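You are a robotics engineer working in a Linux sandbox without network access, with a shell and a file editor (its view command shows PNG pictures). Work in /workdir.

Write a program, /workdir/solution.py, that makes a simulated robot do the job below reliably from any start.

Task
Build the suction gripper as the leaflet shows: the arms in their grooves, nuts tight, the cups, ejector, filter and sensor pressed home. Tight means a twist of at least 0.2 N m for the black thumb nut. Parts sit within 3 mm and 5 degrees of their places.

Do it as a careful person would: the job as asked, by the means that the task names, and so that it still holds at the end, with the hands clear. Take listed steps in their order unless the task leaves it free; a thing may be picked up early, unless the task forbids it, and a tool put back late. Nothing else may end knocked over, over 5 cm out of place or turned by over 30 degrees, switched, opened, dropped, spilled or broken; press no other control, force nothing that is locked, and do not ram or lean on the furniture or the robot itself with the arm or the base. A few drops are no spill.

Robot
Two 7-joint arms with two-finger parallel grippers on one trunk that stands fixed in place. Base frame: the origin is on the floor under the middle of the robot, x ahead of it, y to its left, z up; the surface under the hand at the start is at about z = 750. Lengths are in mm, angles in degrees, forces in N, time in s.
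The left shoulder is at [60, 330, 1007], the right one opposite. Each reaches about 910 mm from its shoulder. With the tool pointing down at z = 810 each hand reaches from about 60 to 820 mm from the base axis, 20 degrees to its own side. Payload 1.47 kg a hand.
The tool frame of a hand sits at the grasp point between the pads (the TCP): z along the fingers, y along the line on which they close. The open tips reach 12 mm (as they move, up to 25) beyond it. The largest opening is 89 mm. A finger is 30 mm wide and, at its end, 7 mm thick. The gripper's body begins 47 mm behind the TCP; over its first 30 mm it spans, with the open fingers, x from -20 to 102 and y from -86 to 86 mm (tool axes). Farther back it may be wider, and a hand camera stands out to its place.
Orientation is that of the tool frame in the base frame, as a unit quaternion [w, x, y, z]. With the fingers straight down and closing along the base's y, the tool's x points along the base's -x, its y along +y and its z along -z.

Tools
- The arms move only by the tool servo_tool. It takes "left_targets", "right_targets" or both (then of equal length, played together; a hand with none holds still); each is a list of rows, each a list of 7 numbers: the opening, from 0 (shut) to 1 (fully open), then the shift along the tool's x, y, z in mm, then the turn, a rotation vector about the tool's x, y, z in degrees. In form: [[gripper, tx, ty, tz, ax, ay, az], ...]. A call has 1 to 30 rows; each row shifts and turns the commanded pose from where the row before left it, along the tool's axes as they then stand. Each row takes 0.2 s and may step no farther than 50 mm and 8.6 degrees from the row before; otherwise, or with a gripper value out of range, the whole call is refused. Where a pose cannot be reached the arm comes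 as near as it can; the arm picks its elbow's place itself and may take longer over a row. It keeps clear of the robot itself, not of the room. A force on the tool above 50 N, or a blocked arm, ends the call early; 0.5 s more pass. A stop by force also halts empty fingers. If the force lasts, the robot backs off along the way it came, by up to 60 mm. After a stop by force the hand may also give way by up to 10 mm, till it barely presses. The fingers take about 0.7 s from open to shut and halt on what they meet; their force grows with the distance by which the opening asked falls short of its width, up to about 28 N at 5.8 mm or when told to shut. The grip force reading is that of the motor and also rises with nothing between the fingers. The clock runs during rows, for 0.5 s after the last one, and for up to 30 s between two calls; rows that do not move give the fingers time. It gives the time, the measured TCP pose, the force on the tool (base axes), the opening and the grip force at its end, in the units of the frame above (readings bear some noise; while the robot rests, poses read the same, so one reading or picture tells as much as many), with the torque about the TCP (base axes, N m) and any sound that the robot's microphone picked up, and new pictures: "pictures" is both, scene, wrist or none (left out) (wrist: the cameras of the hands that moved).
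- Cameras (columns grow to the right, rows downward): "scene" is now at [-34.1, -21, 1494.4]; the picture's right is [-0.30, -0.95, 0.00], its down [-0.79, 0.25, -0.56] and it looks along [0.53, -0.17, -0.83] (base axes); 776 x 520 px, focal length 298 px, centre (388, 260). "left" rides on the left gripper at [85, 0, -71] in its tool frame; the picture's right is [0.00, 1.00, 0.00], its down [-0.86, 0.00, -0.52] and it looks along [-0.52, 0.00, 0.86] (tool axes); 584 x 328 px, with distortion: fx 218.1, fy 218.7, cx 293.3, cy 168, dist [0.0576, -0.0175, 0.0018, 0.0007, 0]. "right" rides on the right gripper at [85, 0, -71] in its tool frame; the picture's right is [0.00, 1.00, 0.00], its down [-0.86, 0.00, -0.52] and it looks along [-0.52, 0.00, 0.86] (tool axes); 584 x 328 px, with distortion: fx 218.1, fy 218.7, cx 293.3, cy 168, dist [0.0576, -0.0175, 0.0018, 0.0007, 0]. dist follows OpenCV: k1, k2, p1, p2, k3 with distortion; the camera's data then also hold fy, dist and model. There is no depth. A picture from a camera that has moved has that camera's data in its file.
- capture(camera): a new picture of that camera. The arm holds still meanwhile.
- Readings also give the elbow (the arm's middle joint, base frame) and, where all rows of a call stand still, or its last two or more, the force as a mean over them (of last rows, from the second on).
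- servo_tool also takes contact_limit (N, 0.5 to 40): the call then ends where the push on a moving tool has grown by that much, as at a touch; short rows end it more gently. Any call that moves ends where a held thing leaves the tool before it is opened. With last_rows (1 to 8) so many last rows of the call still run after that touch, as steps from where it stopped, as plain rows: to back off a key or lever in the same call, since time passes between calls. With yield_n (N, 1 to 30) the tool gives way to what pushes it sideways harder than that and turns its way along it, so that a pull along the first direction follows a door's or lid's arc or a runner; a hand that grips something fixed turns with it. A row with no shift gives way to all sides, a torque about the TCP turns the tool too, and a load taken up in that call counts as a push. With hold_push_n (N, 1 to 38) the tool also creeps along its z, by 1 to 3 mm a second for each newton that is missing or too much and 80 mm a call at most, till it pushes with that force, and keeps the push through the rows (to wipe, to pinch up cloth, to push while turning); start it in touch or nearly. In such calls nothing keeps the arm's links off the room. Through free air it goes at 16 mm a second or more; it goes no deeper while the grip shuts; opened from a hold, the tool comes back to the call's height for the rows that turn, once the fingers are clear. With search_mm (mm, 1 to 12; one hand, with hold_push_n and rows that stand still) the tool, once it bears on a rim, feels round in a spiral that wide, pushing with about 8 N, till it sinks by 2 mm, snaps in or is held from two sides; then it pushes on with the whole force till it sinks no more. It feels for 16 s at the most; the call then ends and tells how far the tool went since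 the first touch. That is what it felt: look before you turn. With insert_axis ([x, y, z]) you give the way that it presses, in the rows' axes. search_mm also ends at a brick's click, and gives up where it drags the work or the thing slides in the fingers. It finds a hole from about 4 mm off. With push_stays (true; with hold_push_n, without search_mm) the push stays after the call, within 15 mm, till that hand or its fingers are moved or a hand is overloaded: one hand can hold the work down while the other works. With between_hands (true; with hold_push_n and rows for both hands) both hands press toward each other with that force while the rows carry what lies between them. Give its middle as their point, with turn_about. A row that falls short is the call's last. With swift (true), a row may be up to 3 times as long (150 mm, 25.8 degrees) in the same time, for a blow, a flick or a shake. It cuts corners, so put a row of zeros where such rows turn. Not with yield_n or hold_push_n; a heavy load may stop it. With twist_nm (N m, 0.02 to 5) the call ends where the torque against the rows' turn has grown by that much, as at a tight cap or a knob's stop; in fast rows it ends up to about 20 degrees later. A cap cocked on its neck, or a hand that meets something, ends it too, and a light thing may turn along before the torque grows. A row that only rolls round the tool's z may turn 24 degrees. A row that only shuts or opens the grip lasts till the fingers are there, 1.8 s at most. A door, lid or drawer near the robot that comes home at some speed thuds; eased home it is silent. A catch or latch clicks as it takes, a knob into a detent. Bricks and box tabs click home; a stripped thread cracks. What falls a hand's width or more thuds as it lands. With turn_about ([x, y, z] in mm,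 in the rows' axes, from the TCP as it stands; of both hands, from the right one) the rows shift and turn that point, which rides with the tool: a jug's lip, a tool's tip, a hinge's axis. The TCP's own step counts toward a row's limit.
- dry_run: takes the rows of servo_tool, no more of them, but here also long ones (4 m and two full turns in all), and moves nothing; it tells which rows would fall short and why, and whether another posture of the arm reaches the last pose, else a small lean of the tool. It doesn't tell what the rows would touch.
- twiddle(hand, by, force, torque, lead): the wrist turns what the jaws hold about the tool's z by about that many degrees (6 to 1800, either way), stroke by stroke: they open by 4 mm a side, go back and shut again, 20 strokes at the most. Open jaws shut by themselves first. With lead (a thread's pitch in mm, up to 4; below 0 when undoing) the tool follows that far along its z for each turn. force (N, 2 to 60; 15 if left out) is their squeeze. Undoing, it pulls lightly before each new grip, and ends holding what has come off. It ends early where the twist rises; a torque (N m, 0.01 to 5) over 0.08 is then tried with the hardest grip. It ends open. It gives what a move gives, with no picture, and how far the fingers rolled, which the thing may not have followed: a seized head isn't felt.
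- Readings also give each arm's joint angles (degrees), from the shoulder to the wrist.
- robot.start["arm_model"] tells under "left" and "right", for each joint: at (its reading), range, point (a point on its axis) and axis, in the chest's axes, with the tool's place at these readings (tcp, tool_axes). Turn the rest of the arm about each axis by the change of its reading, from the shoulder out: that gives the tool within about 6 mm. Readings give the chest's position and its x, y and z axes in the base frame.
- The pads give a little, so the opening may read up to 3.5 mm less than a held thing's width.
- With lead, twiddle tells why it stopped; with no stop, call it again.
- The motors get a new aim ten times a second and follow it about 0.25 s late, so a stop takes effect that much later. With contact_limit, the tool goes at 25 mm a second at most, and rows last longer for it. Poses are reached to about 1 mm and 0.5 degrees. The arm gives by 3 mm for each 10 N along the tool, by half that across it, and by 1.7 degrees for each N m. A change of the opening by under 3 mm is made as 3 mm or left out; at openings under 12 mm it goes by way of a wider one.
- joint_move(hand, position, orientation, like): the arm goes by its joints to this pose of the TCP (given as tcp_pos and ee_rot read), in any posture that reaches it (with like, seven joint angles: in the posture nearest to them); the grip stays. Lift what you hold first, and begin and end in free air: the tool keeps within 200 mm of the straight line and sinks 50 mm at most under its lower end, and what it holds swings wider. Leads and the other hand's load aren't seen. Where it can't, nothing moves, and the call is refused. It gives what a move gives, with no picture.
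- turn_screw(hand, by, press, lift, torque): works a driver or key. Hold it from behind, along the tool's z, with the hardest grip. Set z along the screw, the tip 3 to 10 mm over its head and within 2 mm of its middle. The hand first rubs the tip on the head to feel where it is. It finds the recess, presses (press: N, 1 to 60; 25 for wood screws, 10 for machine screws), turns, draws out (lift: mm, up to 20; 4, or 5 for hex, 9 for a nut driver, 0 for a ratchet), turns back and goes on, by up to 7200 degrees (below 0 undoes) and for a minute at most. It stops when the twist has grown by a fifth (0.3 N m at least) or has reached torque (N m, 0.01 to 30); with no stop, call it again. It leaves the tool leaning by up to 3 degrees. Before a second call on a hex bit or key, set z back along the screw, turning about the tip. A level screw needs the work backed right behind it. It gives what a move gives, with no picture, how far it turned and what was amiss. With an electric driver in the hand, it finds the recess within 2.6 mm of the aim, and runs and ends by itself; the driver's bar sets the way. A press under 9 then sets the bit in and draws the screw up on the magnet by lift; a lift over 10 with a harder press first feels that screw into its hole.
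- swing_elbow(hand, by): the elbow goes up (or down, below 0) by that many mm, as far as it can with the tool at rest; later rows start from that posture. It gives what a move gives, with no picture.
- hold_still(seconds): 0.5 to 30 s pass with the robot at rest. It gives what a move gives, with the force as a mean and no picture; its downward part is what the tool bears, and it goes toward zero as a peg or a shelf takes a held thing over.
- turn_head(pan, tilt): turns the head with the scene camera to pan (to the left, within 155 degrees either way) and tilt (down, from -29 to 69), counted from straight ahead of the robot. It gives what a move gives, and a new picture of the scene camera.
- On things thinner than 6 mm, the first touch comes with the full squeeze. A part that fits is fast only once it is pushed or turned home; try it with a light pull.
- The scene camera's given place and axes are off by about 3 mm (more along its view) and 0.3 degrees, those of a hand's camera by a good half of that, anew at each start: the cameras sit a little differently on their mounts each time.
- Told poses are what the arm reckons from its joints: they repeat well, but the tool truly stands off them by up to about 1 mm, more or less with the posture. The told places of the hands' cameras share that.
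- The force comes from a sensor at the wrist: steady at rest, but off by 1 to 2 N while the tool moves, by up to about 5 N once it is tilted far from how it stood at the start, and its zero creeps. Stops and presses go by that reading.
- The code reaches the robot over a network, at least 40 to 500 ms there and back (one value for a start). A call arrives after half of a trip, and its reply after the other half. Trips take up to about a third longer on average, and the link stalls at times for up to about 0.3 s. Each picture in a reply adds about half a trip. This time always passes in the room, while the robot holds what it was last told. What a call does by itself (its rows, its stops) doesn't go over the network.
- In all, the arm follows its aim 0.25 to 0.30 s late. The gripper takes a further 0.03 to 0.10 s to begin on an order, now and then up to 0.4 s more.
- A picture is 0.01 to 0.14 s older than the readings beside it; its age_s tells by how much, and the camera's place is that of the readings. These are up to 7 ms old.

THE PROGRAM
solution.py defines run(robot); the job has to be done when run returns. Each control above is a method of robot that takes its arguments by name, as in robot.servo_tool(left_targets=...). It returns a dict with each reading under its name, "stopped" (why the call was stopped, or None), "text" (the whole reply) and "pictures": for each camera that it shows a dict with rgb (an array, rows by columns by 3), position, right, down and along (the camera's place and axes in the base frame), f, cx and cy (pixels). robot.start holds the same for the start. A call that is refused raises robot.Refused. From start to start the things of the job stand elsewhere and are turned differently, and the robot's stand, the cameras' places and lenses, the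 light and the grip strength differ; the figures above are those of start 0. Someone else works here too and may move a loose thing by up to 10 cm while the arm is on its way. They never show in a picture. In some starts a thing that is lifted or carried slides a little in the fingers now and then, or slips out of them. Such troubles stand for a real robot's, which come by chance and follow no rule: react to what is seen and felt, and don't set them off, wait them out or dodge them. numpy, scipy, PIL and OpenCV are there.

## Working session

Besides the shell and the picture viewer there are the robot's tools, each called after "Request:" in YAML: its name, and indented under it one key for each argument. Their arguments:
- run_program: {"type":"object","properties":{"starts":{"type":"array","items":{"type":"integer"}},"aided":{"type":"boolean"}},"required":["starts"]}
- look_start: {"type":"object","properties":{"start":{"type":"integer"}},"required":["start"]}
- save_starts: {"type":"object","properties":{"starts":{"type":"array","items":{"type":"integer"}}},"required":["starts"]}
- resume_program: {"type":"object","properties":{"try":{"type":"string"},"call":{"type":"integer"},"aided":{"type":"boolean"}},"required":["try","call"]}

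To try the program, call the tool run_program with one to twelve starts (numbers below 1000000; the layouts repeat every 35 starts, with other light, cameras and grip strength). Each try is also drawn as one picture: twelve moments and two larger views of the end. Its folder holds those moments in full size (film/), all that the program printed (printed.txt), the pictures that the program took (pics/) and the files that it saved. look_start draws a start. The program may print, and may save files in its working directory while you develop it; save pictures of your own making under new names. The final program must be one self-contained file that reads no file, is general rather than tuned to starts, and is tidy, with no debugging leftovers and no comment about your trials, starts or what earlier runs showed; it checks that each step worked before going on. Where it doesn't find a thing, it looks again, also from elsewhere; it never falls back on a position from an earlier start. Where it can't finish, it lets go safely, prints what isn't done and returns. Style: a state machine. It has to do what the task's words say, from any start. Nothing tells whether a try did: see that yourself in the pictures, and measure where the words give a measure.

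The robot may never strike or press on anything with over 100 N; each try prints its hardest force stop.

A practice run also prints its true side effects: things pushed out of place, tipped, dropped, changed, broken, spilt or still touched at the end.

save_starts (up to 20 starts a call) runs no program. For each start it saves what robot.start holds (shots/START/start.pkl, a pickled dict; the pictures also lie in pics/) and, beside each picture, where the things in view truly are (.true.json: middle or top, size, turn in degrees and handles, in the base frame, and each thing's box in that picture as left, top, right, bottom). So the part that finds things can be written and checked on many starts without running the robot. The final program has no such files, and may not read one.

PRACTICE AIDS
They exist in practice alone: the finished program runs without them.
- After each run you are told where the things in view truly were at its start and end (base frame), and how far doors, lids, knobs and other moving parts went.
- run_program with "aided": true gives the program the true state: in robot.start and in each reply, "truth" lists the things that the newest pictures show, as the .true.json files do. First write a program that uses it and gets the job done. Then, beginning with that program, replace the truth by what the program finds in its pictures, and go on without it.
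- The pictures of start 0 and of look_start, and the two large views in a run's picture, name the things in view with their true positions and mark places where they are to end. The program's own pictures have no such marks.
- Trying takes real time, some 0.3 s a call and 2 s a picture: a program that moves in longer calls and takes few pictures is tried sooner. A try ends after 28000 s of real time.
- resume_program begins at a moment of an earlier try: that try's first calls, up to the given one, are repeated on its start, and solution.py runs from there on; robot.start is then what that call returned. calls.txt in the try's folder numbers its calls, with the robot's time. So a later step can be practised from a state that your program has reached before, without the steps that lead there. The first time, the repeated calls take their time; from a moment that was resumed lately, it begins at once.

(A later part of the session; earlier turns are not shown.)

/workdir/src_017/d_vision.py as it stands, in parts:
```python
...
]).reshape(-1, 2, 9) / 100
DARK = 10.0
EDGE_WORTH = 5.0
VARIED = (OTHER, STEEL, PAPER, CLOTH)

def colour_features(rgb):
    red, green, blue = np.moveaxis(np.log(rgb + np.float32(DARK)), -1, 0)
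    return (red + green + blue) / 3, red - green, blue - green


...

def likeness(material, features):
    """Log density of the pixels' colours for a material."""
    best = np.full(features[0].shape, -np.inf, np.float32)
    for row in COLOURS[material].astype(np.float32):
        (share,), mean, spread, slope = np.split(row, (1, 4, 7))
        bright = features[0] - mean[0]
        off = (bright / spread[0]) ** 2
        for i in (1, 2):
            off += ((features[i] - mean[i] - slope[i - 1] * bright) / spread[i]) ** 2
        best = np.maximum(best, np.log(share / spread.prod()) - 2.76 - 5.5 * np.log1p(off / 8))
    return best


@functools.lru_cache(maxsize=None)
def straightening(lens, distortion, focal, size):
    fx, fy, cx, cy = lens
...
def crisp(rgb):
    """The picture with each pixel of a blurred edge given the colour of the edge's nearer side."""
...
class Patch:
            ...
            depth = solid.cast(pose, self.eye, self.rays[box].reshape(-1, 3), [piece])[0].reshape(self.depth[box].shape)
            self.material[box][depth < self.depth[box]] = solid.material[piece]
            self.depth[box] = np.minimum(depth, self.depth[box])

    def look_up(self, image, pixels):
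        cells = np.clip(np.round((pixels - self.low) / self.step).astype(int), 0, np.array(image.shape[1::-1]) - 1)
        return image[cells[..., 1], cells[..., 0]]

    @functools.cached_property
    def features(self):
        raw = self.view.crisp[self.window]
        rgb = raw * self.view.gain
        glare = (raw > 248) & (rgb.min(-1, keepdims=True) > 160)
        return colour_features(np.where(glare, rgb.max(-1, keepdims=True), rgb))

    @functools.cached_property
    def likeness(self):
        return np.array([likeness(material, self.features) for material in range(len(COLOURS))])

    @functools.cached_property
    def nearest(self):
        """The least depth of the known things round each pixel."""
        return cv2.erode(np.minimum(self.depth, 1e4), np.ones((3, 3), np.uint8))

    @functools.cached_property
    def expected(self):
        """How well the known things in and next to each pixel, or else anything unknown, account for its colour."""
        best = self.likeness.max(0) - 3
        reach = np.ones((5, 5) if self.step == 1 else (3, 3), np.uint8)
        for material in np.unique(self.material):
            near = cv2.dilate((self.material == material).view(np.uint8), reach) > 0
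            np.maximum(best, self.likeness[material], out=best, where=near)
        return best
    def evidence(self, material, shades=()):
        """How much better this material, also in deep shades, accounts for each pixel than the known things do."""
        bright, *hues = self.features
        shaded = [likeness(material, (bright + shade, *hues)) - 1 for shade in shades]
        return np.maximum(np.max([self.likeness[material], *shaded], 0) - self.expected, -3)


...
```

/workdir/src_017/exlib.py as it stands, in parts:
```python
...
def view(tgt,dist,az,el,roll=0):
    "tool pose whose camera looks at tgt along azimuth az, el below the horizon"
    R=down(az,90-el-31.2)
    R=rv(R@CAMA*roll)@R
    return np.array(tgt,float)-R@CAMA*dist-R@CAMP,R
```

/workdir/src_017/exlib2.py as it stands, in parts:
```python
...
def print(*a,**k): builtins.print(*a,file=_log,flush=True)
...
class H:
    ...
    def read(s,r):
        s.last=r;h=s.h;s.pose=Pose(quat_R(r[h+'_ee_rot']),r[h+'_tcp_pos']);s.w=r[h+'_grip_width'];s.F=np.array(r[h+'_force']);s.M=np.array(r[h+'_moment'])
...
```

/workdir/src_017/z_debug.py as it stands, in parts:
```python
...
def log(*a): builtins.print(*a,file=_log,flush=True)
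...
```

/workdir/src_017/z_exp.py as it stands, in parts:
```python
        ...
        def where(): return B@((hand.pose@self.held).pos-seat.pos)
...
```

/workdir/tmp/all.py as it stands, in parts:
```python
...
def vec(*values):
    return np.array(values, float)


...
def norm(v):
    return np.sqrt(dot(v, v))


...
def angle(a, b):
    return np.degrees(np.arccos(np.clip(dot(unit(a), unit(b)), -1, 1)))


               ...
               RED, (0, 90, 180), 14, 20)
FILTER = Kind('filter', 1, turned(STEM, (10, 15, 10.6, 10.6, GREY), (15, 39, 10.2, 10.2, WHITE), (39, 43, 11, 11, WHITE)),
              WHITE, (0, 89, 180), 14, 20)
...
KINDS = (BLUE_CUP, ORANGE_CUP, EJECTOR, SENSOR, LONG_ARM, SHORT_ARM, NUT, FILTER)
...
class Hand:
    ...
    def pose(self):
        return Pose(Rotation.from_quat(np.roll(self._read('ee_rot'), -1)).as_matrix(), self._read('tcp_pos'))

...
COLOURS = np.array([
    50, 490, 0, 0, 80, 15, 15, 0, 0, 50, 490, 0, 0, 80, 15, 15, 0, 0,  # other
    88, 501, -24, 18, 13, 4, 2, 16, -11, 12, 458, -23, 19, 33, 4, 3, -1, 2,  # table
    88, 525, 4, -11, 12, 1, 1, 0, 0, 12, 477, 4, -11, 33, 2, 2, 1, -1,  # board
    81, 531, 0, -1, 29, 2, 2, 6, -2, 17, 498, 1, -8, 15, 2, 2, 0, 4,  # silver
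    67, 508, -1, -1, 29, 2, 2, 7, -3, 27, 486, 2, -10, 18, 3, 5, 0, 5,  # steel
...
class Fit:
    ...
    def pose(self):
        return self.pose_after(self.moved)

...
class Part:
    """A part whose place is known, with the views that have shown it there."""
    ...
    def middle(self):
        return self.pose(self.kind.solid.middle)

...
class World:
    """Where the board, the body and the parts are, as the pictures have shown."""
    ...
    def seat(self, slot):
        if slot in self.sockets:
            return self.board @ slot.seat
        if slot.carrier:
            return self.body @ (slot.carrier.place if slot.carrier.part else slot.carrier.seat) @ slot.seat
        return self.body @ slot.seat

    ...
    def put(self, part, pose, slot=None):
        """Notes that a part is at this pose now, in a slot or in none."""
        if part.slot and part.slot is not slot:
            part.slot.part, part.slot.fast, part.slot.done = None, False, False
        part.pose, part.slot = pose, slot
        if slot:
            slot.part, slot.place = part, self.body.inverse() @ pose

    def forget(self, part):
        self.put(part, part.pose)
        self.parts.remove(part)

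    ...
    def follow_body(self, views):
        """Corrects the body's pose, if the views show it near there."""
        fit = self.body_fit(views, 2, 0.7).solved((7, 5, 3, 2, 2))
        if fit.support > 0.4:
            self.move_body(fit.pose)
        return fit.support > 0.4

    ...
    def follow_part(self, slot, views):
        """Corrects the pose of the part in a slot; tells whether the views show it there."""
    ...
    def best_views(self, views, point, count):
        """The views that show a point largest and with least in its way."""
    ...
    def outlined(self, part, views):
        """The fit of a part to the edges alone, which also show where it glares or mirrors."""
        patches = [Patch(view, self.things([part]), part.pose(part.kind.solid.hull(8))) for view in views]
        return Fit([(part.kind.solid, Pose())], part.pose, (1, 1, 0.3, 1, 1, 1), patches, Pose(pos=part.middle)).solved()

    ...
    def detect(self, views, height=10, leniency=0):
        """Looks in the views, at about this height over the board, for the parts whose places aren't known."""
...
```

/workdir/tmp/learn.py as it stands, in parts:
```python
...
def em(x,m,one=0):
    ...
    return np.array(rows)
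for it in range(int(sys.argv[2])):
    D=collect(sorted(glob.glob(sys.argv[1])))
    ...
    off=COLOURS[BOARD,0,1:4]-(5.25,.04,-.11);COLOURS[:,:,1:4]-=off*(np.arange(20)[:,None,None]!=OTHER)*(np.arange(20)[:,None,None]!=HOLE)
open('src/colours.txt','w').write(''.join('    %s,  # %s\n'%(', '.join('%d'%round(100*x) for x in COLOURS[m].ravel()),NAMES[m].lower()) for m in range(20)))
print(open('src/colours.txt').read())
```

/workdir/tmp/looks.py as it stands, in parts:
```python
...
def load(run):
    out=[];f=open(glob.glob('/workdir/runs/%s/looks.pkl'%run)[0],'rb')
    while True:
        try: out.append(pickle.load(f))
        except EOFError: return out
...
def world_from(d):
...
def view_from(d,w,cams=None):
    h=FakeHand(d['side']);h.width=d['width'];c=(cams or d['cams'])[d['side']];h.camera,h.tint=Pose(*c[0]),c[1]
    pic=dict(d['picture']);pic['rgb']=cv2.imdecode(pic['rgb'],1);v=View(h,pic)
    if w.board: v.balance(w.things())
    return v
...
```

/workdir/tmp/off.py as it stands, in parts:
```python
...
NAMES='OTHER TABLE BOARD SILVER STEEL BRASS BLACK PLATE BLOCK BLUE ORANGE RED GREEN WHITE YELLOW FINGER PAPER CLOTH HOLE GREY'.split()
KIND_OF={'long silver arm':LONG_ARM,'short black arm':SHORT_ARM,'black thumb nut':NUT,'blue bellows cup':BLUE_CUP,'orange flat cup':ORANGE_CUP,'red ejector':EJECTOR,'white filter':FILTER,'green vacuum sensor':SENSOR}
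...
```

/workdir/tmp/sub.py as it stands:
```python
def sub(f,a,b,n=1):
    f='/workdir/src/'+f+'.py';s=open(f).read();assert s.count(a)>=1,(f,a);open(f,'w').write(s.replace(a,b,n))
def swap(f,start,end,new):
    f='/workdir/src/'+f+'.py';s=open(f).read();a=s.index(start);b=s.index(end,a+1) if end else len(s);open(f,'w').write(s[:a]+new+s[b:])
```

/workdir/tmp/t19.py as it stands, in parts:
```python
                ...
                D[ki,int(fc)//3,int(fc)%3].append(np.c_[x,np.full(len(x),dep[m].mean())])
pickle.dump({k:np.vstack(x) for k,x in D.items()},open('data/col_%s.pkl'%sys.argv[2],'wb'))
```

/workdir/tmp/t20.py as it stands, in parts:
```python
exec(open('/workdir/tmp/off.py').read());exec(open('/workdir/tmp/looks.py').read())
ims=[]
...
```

View /workdir/tmp/o.png

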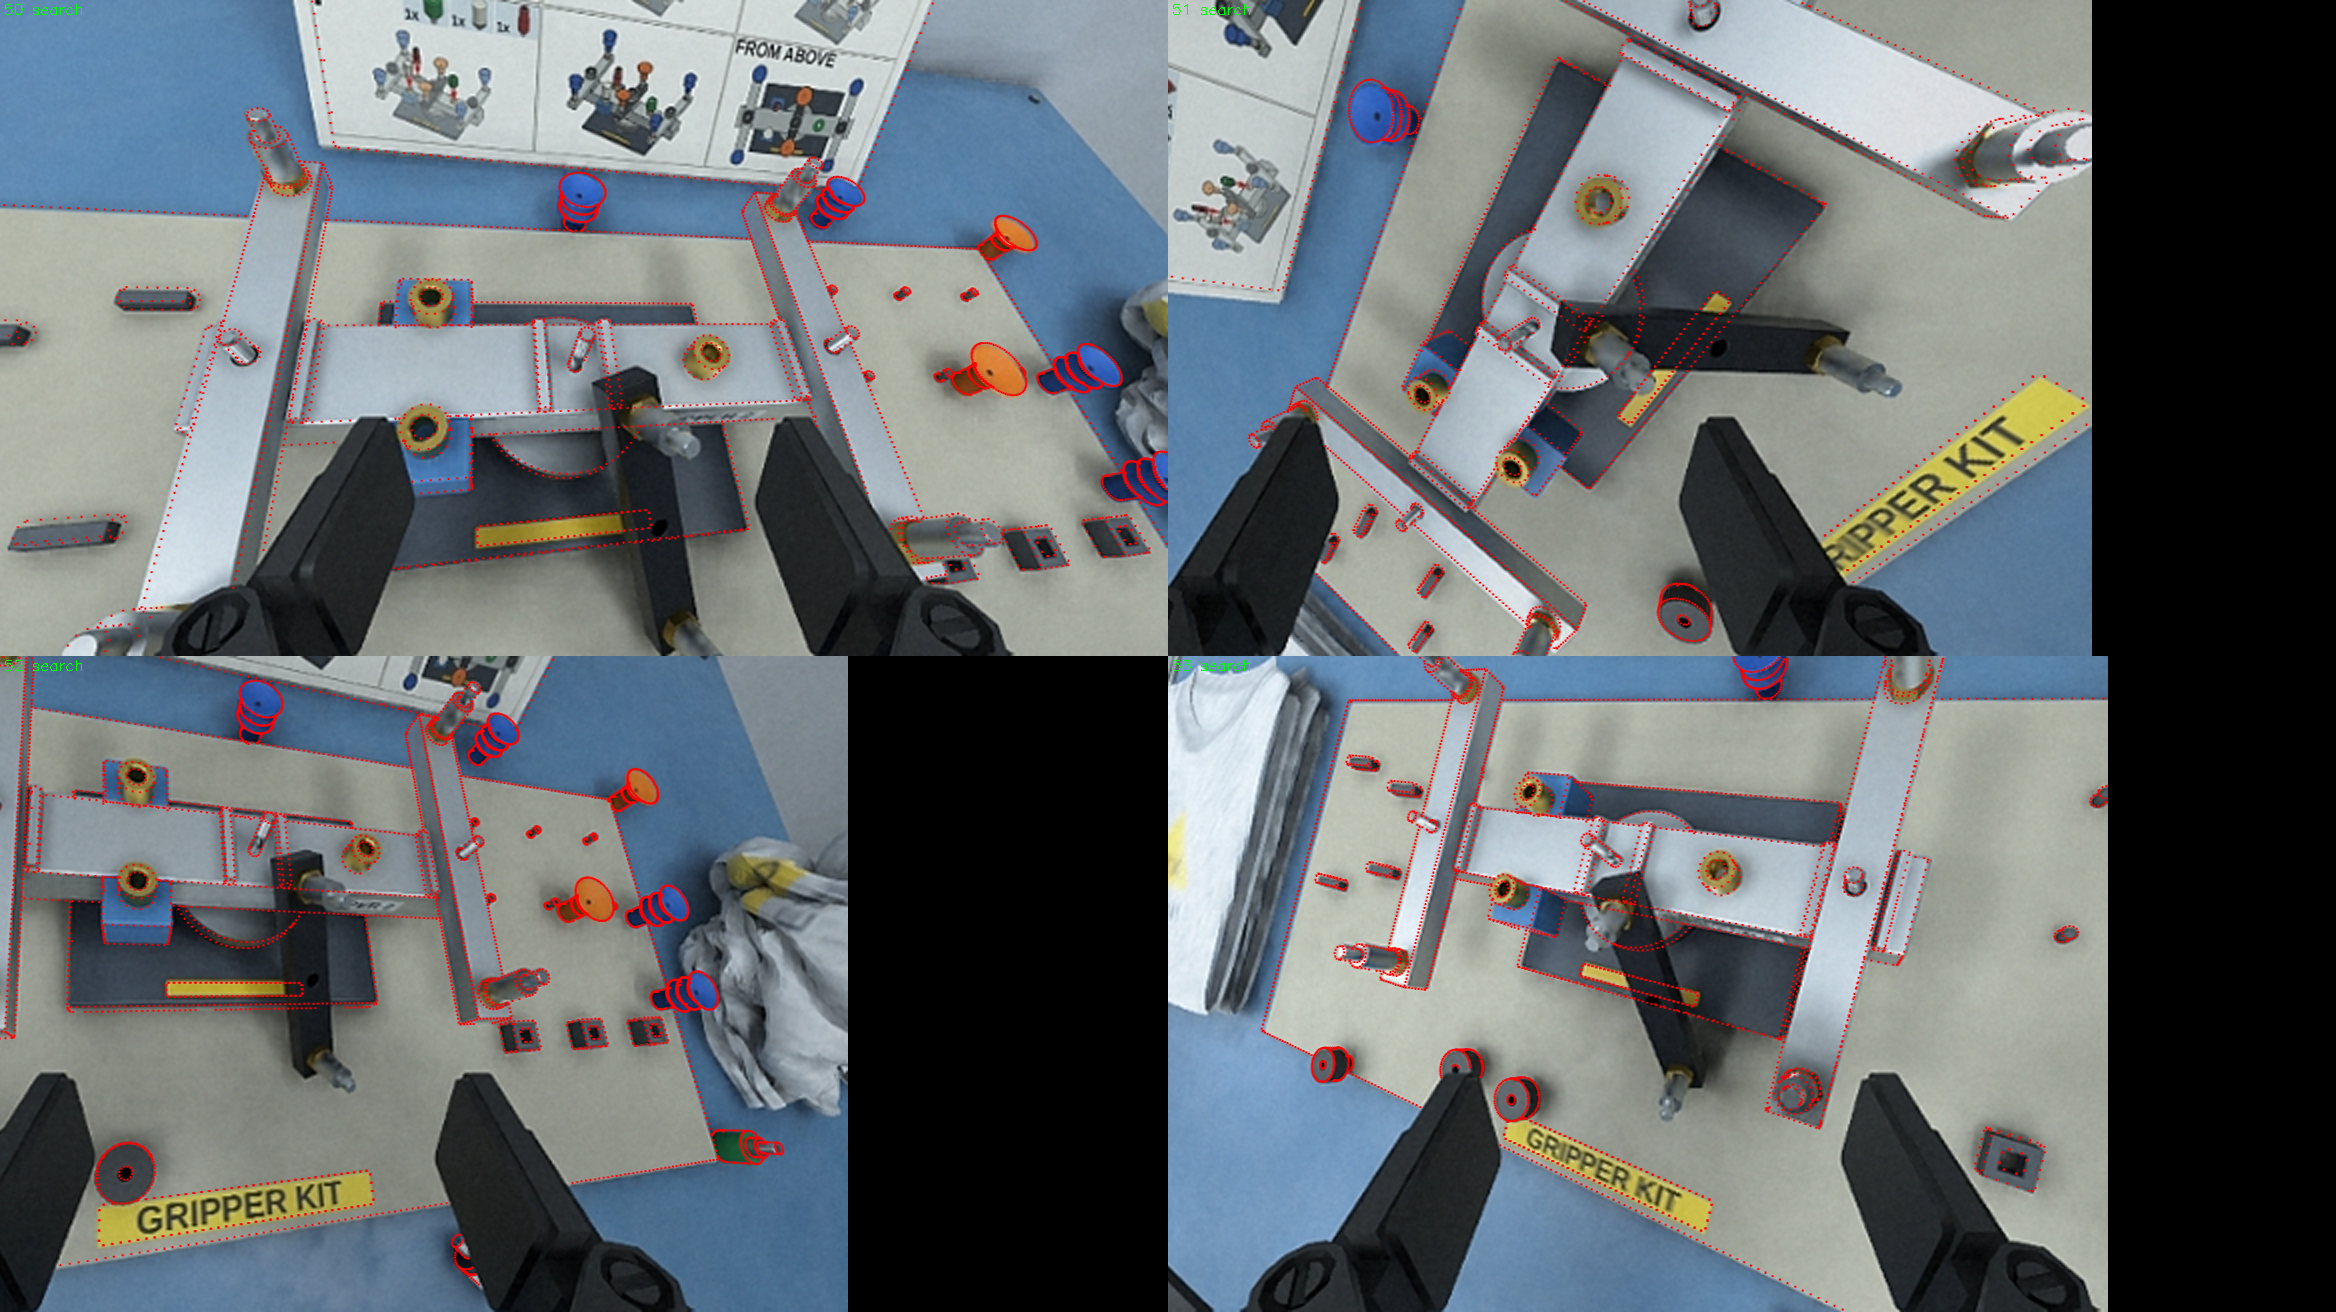

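```bash
cd /workdir; cat > tmp/t21.py <<'E'
# detection on the survey looks of stored runs, against truth
exec(open('/workdir/tmp/off.py').read());exec(open('/workdir/tmp/looks.py').read())
import collections
C=collections.Counter();t0=time.time()
for f in sorted(glob.glob('runs/%s/looks.pkl'%sys.argv[1])):
    run=f.split('/')[1];L=load(run);S=[d for d in L if d['state']=='survey'];first=L[len(S)]
    w=world_from(first);w.parts=[];V=[view_from(d,w,first['cams']) for d in S]
    T={}
    for d in S:
        for t in d['truth'] or []:
            if t['name'] in KIND_OF and 'centre' in t and not any(norm(vec(*c)-t['centre'])<8 for n,c in T if n==t['name']): T[t['name'],tuple(t['centre'])]=t
    t1=time.time();w.detect(V);out=[]
    for t in T.values():
        k=KIND_OF[t['name']];P=[p for p in w.parts if p.kind is k and norm(p.middle-t['centre'])<22]
        if not P: out.append('MISS %s %s tilt %s'%(k.name,t['centre'],t['tilt']));C['miss']+=1;continue
        p=P[0];e=p.middle-t['centre'];p.seen=1
        if norm(e)>6 or abs(angle(p.pose.axis,Z)-t['tilt'])>20: out.append('off %s %s tilt %s est %.0f'%(k.name,e.round(),t['tilt'],angle(p.pose.axis,Z)));C['off']+=1
        else: C['good']+=1
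    for p in w.parts:
        if not hasattr(p,'seen'): out.append('PHANTOM %s %s'%(p.kind.name,p.middle.round()));C['phantom']+=1
    print(run,len(T),'%.0fs'%(time.time()-t1),'; '.join(out),flush=True)
print(C,time.time()-t0)
E
(python tmp/t21.py '017_start*' > tmp/a.txt 2>&1 &  python tmp/t21.py '014_start*' > tmp/b.txt 2>&1; wait); cat tmp/a.txt tmp/b.txt
python - <<'E'
exec(open('/workdir/tmp/off.py').read())
src=open('tmp/learn.py').read();exec(src[src.index('def em'):src.index('for it in range(int')])
A,B=[pickle.load(open('data/col_%s.pkl'%s,'rb')) for s in 'ab']
for m in WHITE,BRASS,BLACK,STEEL,SILVER,RED,GREEN,BLUE,ORANGE:
    x=np.vstack([x for S in (A,B) for (ki,pc,fc),x in S.items() if KINDS[ki].solid.material[pc]==m or m==BLACK and KINDS[ki].solid.material[pc]==GREY])[:,:3]
    x=x[(x[:,1]!=0)|(x[:,2]!=0)]
    print(NAMES[m],(100*COLOURS[m].ravel()).round().astype(int).tolist(),'\n     ',(100*em(x,m).ravel()).round().astype(int).tolist())
E
```

```text
017_start10 15 22s 
017_start12 15 14s 
017_start19 15 15s 
017_start2 15 14s 
017_start21 15 19s 
017_start25 15 17s 
017_start28 15 18s 
017_start29 15 15s 
017_start31 15 14s off orange cup [11. -3. -0.] tilt 0 est 68
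017_start33 15 17s 
017_start67 15 19s 
017_start7 15 16s 
Counter({'good': 179, 'off': 1}) 209.3044958114624
014_start13 15 21s 
014_start16 15 14s 
014_start20 15 18s 
014_start27 15 15s 
014_start30 15 18s MISS filter [337.0, -361.0, 761.0] tilt 90
014_start32 15 16s 
014_start34 15 15s MISS filter [338.0, -464.0, 761.0] tilt 90
014_start35 15 17s 
014_start36 15 16s 
014_start43 15 17s 
014_start46 15 14s 
014_start58 15 18s 
Counter({'good': 178, 'miss': 2}) 209.50201606750488
WHITE [65, 551, 2, -3, 10, 2, 2, -8, 5, 35, 517, 0, -4, 20, 2, 4, 0, 0] 
      [88, 534, 2, -5, 21, 2, 2, -2, 8, 12, 487, 0, -4, 24, 4, 4, -2, 5]
BRASS [74, 480, 14, -52, 33, 3, 11, -8, 29, 23, 443, 1, -39, 15, 7, 11, 42, -36] 
      [72, 443, 16, -55, 37, 2, 8, -1, 5, 27, 405, 11, -32, 62, 4, 11, -2, 4]
BLACK [67, 439, -3, 3, 33, 2, 3, 5, -6, 31, 378, 0, -4, 24, 3, 4, 3, -4] 
      [75, 428, -2, 1, 33, 2, 3, 2, -1, 24, 382, -2, -1, 27, 5, 6, 8, -12]
STEEL [67, 508, -1, -1, 29, 2, 2, 7, -3, 27, 486, 2, -10, 18, 3, 5, 0, 5] 
      [75, 489, -2, -1, 29, 2, 3, 4, -2, 22, 474, 2, -10, 24, 3, 5, -2, 4]
SILVER [81, 531, 0, -1, 29, 2, 2, 6, -2, 17, 498, 1, -8, 15, 2, 2, 0, 4] 
      [58, 523, -1, 0, 27, 2, 2, 4, -1, 41, 485, 0, -5, 21, 2, 3, 7, -12]
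RED [76, 480, 86, -6, 17, 6, 2, -57, 5, 21, 439, 84, -9, 20, 16, 4, 23, 4] 
      [69, 458, 91, -7, 22, 7, 2, -43, 5, 29, 424, 86, -5, 25, 11, 6, -14, -1]
GREEN [71, 474, -69, -43, 19, 7, 4, 43, 18, 28, 432, -62, -36, 30, 16, 9, 43, 14] 
      [53, 463, -71, -47, 20, 7, 3, 15, 16, 45, 430, -57, -40, 34, 13, 7, 21, 13]
BLUE [64, 480, -47, 54, 14, 4, 2, 33, -26, 34, 436, -39, 53, 28, 6, 4, 13, -8] 
      [47, 440, -47, 57, 33, 5, 3, 2, -6, 51, 430, -36, 51, 33, 5, 3, 6, -5]
ORANGE [81, 494, 55, -76, 12, 4, 6, -43, 96, 17, 431, 62, -74, 23, 4, 11, -2, -7] 
      [37, 489, 54, -74, 12, 5, 8, -43, 87, 61, 427, 64, -79, 21, 3, 10, -2, -14]
```

```bash
cd /workdir; python - <<'E'
exec(open('/workdir/tmp/sub.py').read())
s=open('src/colours.txt').read().split('\n')
def setrow(name,vals):
    i=[j for j,l in enumerate(s) if l.endswith('# '+name)][0];s[i]='    %s,  # %s'%(', '.join(map(str,vals)),name)
setrow('white',[70,541,2,-4,16,2,2,-2,5,30,498,-1,-2,24,3,4,8,-8])
setrow('brass',[70,470,15,-53,35,3,10,-5,18,30,405,10,-36,50,5,11,-2,0])
setrow('steel',[72,498,-1,-1,32,2,2,5,-2,25,480,2,-10,22,3,5,0,5])
open('src/colours.txt','w').write('\n'.join(s))
sub('b_models','(10, 15, 10.6, 10.6, GREY)','(10, 15, 10.6, 10.6, BLACK)')
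swap('d_vision','def likeness(material','@functools.lru_cache(maxsize=None)\ndef straightening','''def likeness(material, features, glare):
    """Log density of the pixels' colours for a material. A pixel that glares may be brighter, and has no sure hue."""
    best = np.full(glare.shape, -np.inf, np.float32)
    for row in COLOURS[material].astype(np.float32):
        (share,), mean, spread, slope = np.split(row, (1, 4, 7))
        bright = features[0] - mean[0]
        bright[glare] = np.maximum(bright[glare], 0)
        off = (bright / spread[0]) ** 2
        for i in (1, 2):
            hue = features[i] - mean[i] - slope[i - 1] * bright
            off += (hue / np.where(glare, max(spread[i], GLARE_SPREAD), spread[i])) ** 2
        peak = np.where(glare, -np.log(spread[0] * GLARE_SPREAD ** 2), np.log(share / spread.prod())) - 2.76
        best = np.maximum(best, peak - 5.5 * np.log1p(off / 8))
    return best


''')
sub('d_vision','DARK = 10.0\n','DARK = 10.0\nGLARE_SPREAD = np.float32(0.05)\n')
swap('d_vision','    @functools.cached_property\n    def features','    @functools.cached_property\n    def nearest','''    @functools.cached_property
    def clipped(self):
        """Which colours of the pale pixels are overexposed."""
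        raw = self.view.crisp[self.window]
        return (raw > 248) & ((raw * self.view.gain).min(-1, keepdims=True) > 130)

    @functools.cached_property
    def features(self):
        rgb = self.view.crisp[self.window] * self.view.gain
        return colour_features(np.where(self.clipped, rgb.max(-1, keepdims=True), rgb))

    @functools.cached_property
    def likeness(self):
        glare = self.clipped.any(-1)
        return np.array([likeness(material, self.features, glare) for material in range(len(COLOURS))])

''')
sub('d_vision','likeness(material, (bright + shade, *hues)) - 1','likeness(material, (bright + shade, *hues), self.clipped.any(-1)) - 1')
E
sed -i 's/peak = np.where(glare, -np.log(spread\[0\] \* GLARE_SPREAD \*\* 2), np.log(share \/ spread.prod())) - 2.76/peak = np.log(share \/ np.where(glare, 2 * GLARE_SPREAD ** 3, spread.prod())) - 2.76/' src/d_vision.py; python tmp/t20.py "[('017_start10',[129,130,134,140,151,152]),('017_start25',[145,146,172,173])]" | grep -v piece
```

```text
017_start10 129 support 0.92 gain [0.79 0.79 0.8 ] total [3132.55 1346.91] colour [2892.31 1302.16] area [1548 1710]
017_start10 130 support 0.71 gain [1.07 1.06 1.06] total [2833.45 1383.31] colour [2553.07 1316.74] area [1485 1377]
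017_start10 134 support 0.76 gain [0.94 0.92 0.93] total [3255.21 1500.72] colour [2996.81 1406.99] area [1476 1395]
017_start10 140 support 0.76 gain [1.1  1.08 1.09] total [3086.96 1541.95] colour [2834.31 1453.52] area [1476 1377]
017_start10 151 support 0.85 gain [0.9  0.91 0.92] total [ 732.28 -110.72] colour [ 509.58 -258.89] area [420 416]
017_start10 152 support 0.85 gain [0.83 0.83 0.85] total [901.2  234.72] colour [736.34 157.81] area [420 404]
017_start25 145 support 0.48 gain [0.75 0.75 0.73] total [1771.75 -632.79] colour [1829.16 -236.51] area [1269 1359]
017_start25 146 support 0.52 gain [0.76 0.74 0.72] total [941.   105.72] colour [1004.19  304.02] area [524 532]
017_start25 172 support 0.63 gain [0.76 0.76 0.75] total [1460.95 -770.32] colour [1428.2  -545.22] area [1368 1485]
017_start25 173 support 0.73 gain [0.75 0.75 0.73] total [  -55.86 -2066.01] colour [ -139.97 -1798.88] area [1395 1512]
```

View /workdir/tmp/o.png

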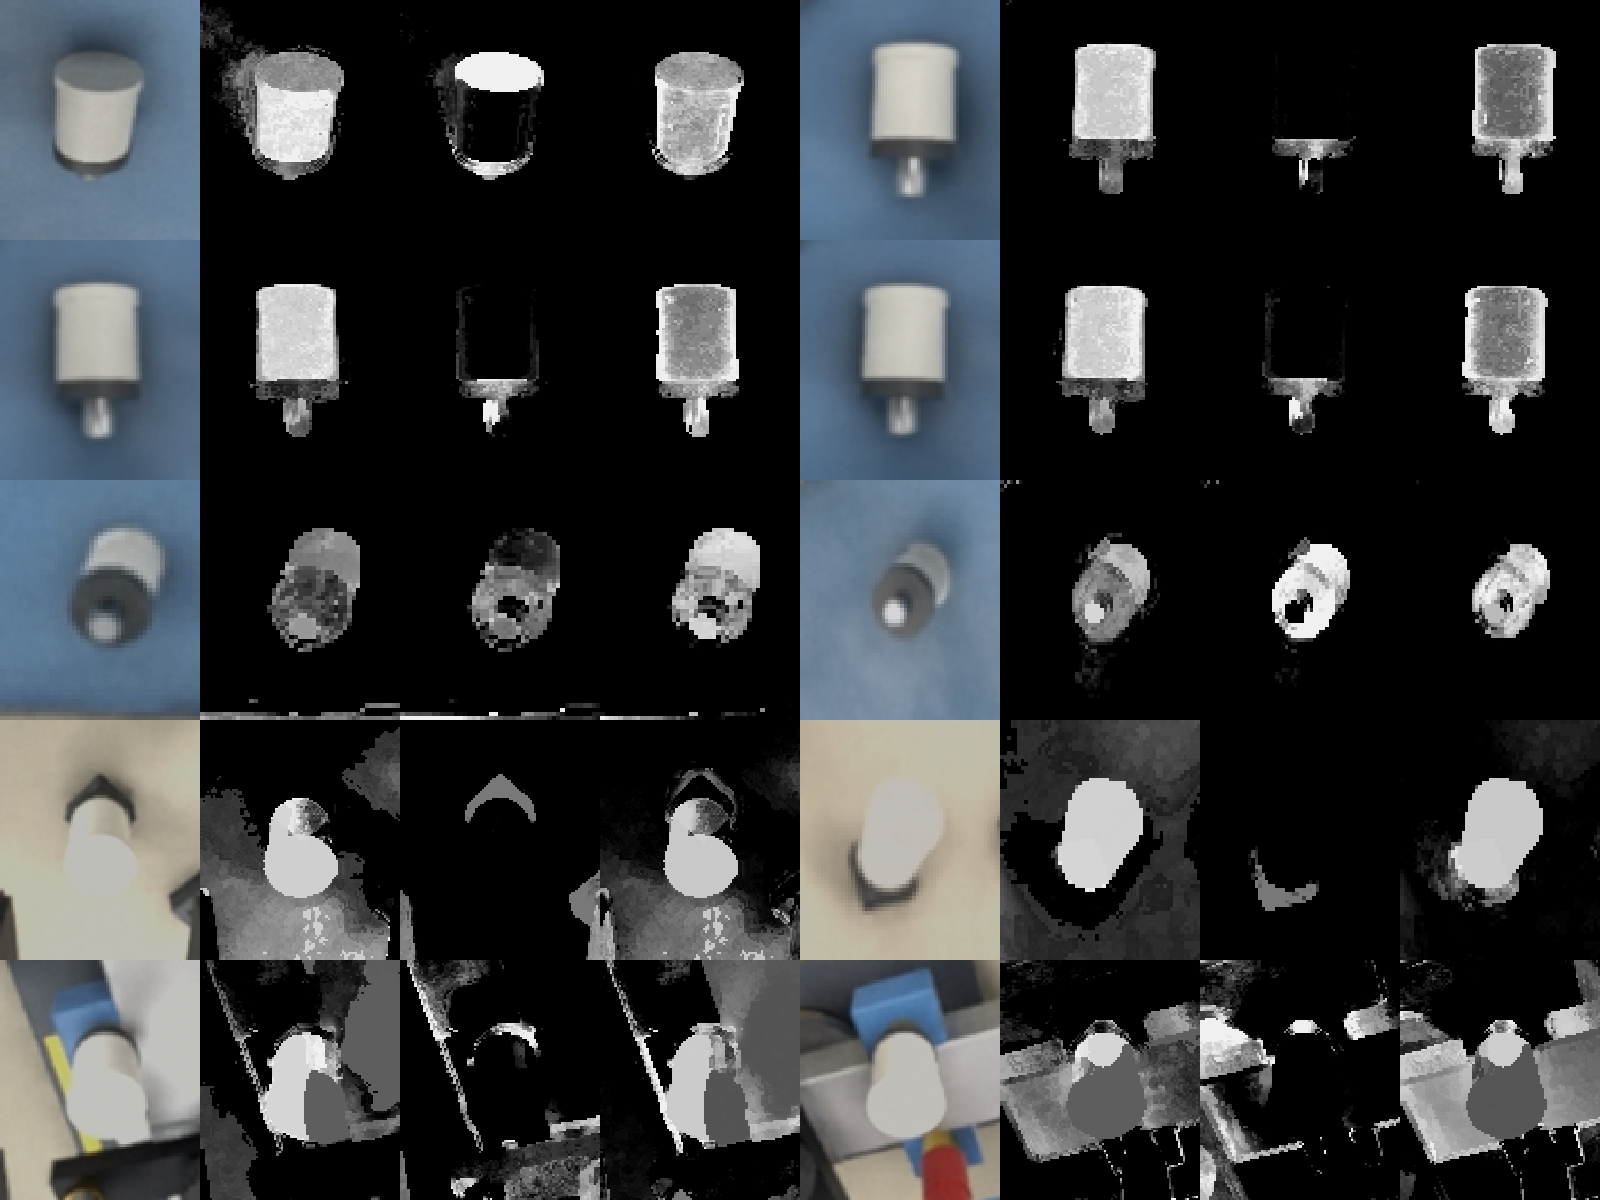

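```bash
cd /workdir; cat > tmp/t22.py <<'E'
# follow_part on verify looks: present vs absent
exec(open('/workdir/tmp/off.py').read());exec(open('/workdir/tmp/looks.py').read())
R=np.random.default_rng(0);out=[]
_trace=World.trace
def trace(self,part,views,fit,g):
    r=_trace(self,part,views,fit,g);trace.q=r[1];return r
World.trace=trace
for f in sorted(glob.glob('runs/%s/looks.pkl'%sys.argv[1])):
    run=f.split('/')[1];L=load(run)
    for n,d in enumerate(L[:-1]):
        if d['state']!='verify' or L[n+1]['state']!='verify' or L[n-1]['state']=='verify' or not d['truth']: continue
        w=world_from(L[n+1]);V=[view_from(x,w) for x in L[n:n+2]];w.follow_body(V);T=(d['truth'] or [])+(L[n+1]['truth'] or [])
        own=w.slots[d['slot']]
        empt=[s for s in w.slots if not s.part and (not s.carrier or s.carrier.part) and len(w.best_views(V,w.seat(s)(s.kind.solid.middle),2))==2]
        empt.sort(key=lambda s:norm(w.seat(s).pos-w.seat(own).pos))
        for s in [own]+empt[:1]+[s for s in empt[1:] if s.kind is FILTER and R.random()<.3]:
            m=w.seat(s)(s.kind.solid.middle);there=any(KIND_OF.get(t['name']) is s.kind and 'centre' in t and norm((m-t['centre'])*(1,1,.4))<6 for t in T)
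            if not s.part: w.parts.append(Part(s.kind,w.seat(s)));w.put(w.parts[-1],w.seat(s),s)
            w.follow_part(s,V);out.append((s.kind.name,there,trace.q,w.outlined(s.part,V).support,run,n))
            if s is not own: w.forget(s.part)
pickle.dump(out,open('tmp/t22_%s.pkl'%sys.argv[2],'wb'))
E
(python tmp/t22.py '017_start*' a > tmp/a.txt 2>&1 &  python tmp/t22.py '014_start*' b > tmp/b.txt 2>&1; wait); cat tmp/a.txt tmp/b.txt; python - <<'E'
import pickle,numpy as np
np.set_printoptions(precision=2,suppress=True,linewidth=180)
O=pickle.load(open('/workdir/tmp/t22_a.pkl','rb'))+pickle.load(open('/workdir/tmp/t22_b.pkl','rb'))
for k in sorted({o[0] for o in O}):
    for th in True,False:
        x=np.array([o[2:4] for o in O if o[0]==k and o[1]==th]).reshape(-1,2)
        if len(x): print('%-10s'%k,th,len(x),'q',np.percentile(x[:,0],[0,5,50,95,100]),'sup',np.percentile(x[:,1],[0,5,50,95,100]))
for o in O:
    if o[1] and (o[2]<.8 or o[3]<.45) or not o[1] and (o[2]>0 or o[3]>.4): print(o[0],o[1],'%.2f %.2f'%o[2:4],*o[4:])
E
```

```text
blue cup   True 82 q [2.64 2.98 3.12 3.25 3.68] sup [0.51 0.56 0.65 0.74 0.81]
blue cup   False 5 q [-3.18 -3.17  1.05  2.04  2.28] sup [0.13 0.14 0.2  0.24 0.25]
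ejector    True 17 q [2.88 2.9  3.49 3.95 3.97] sup [0.56 0.64 0.78 0.83 0.84]
ejector    False 69 q [-3.36 -3.11 -2.87 -2.   -1.35] sup [0.11 0.14 0.2  0.33 0.43]
filter     True 16 q [0.61 0.85 1.75 2.26 2.35] sup [0.63 0.68 0.81 0.87 0.87]
filter     False 120 q [-2.96 -2.81 -2.08 -1.13 -0.34] sup [0.15 0.17 0.25 0.33 0.36]
long arm   True 47 q [1.46 1.51 1.73 1.87 1.88] sup [0.6  0.66 0.76 0.81 0.84]
orange cup True 39 q [2.09 2.97 3.1  3.14 3.18] sup [0.74 0.77 0.88 0.95 0.97]
orange cup False 62 q [-3.13 -3.11 -3.03 -2.66 -2.5 ] sup [0.06 0.08 0.12 0.21 0.26]
sensor     True 12 q [2.18 2.4  3.24 3.41 3.45] sup [0.6  0.71 0.83 0.88 0.9 ]
sensor     False 77 q [-3.11 -3.07 -2.96 -2.26 -1.56] sup [0.07 0.11 0.19 0.27 0.36]
short arm  True 22 q [1.64 1.84 2.01 2.18 2.19] sup [0.57 0.58 0.66 0.71 0.71]
thumb nut  True 129 q [0.8  0.98 2.24 2.81 2.89] sup [0.72 0.8  0.88 0.94 0.97]
thumb nut  False 72 q [-3.19 -3.16 -2.82 -0.94 -0.45] sup [0.03 0.06 0.12 0.19 0.24]
filter True 0.61 0.70 017_start25 172
ejector False -1.35 0.43 017_start29 116
blue cup False 1.05 0.13 014_start20 85
blue cup False 1.12 0.20 014_start20 108
blue cup False 2.28 0.25 014_start20 116
```

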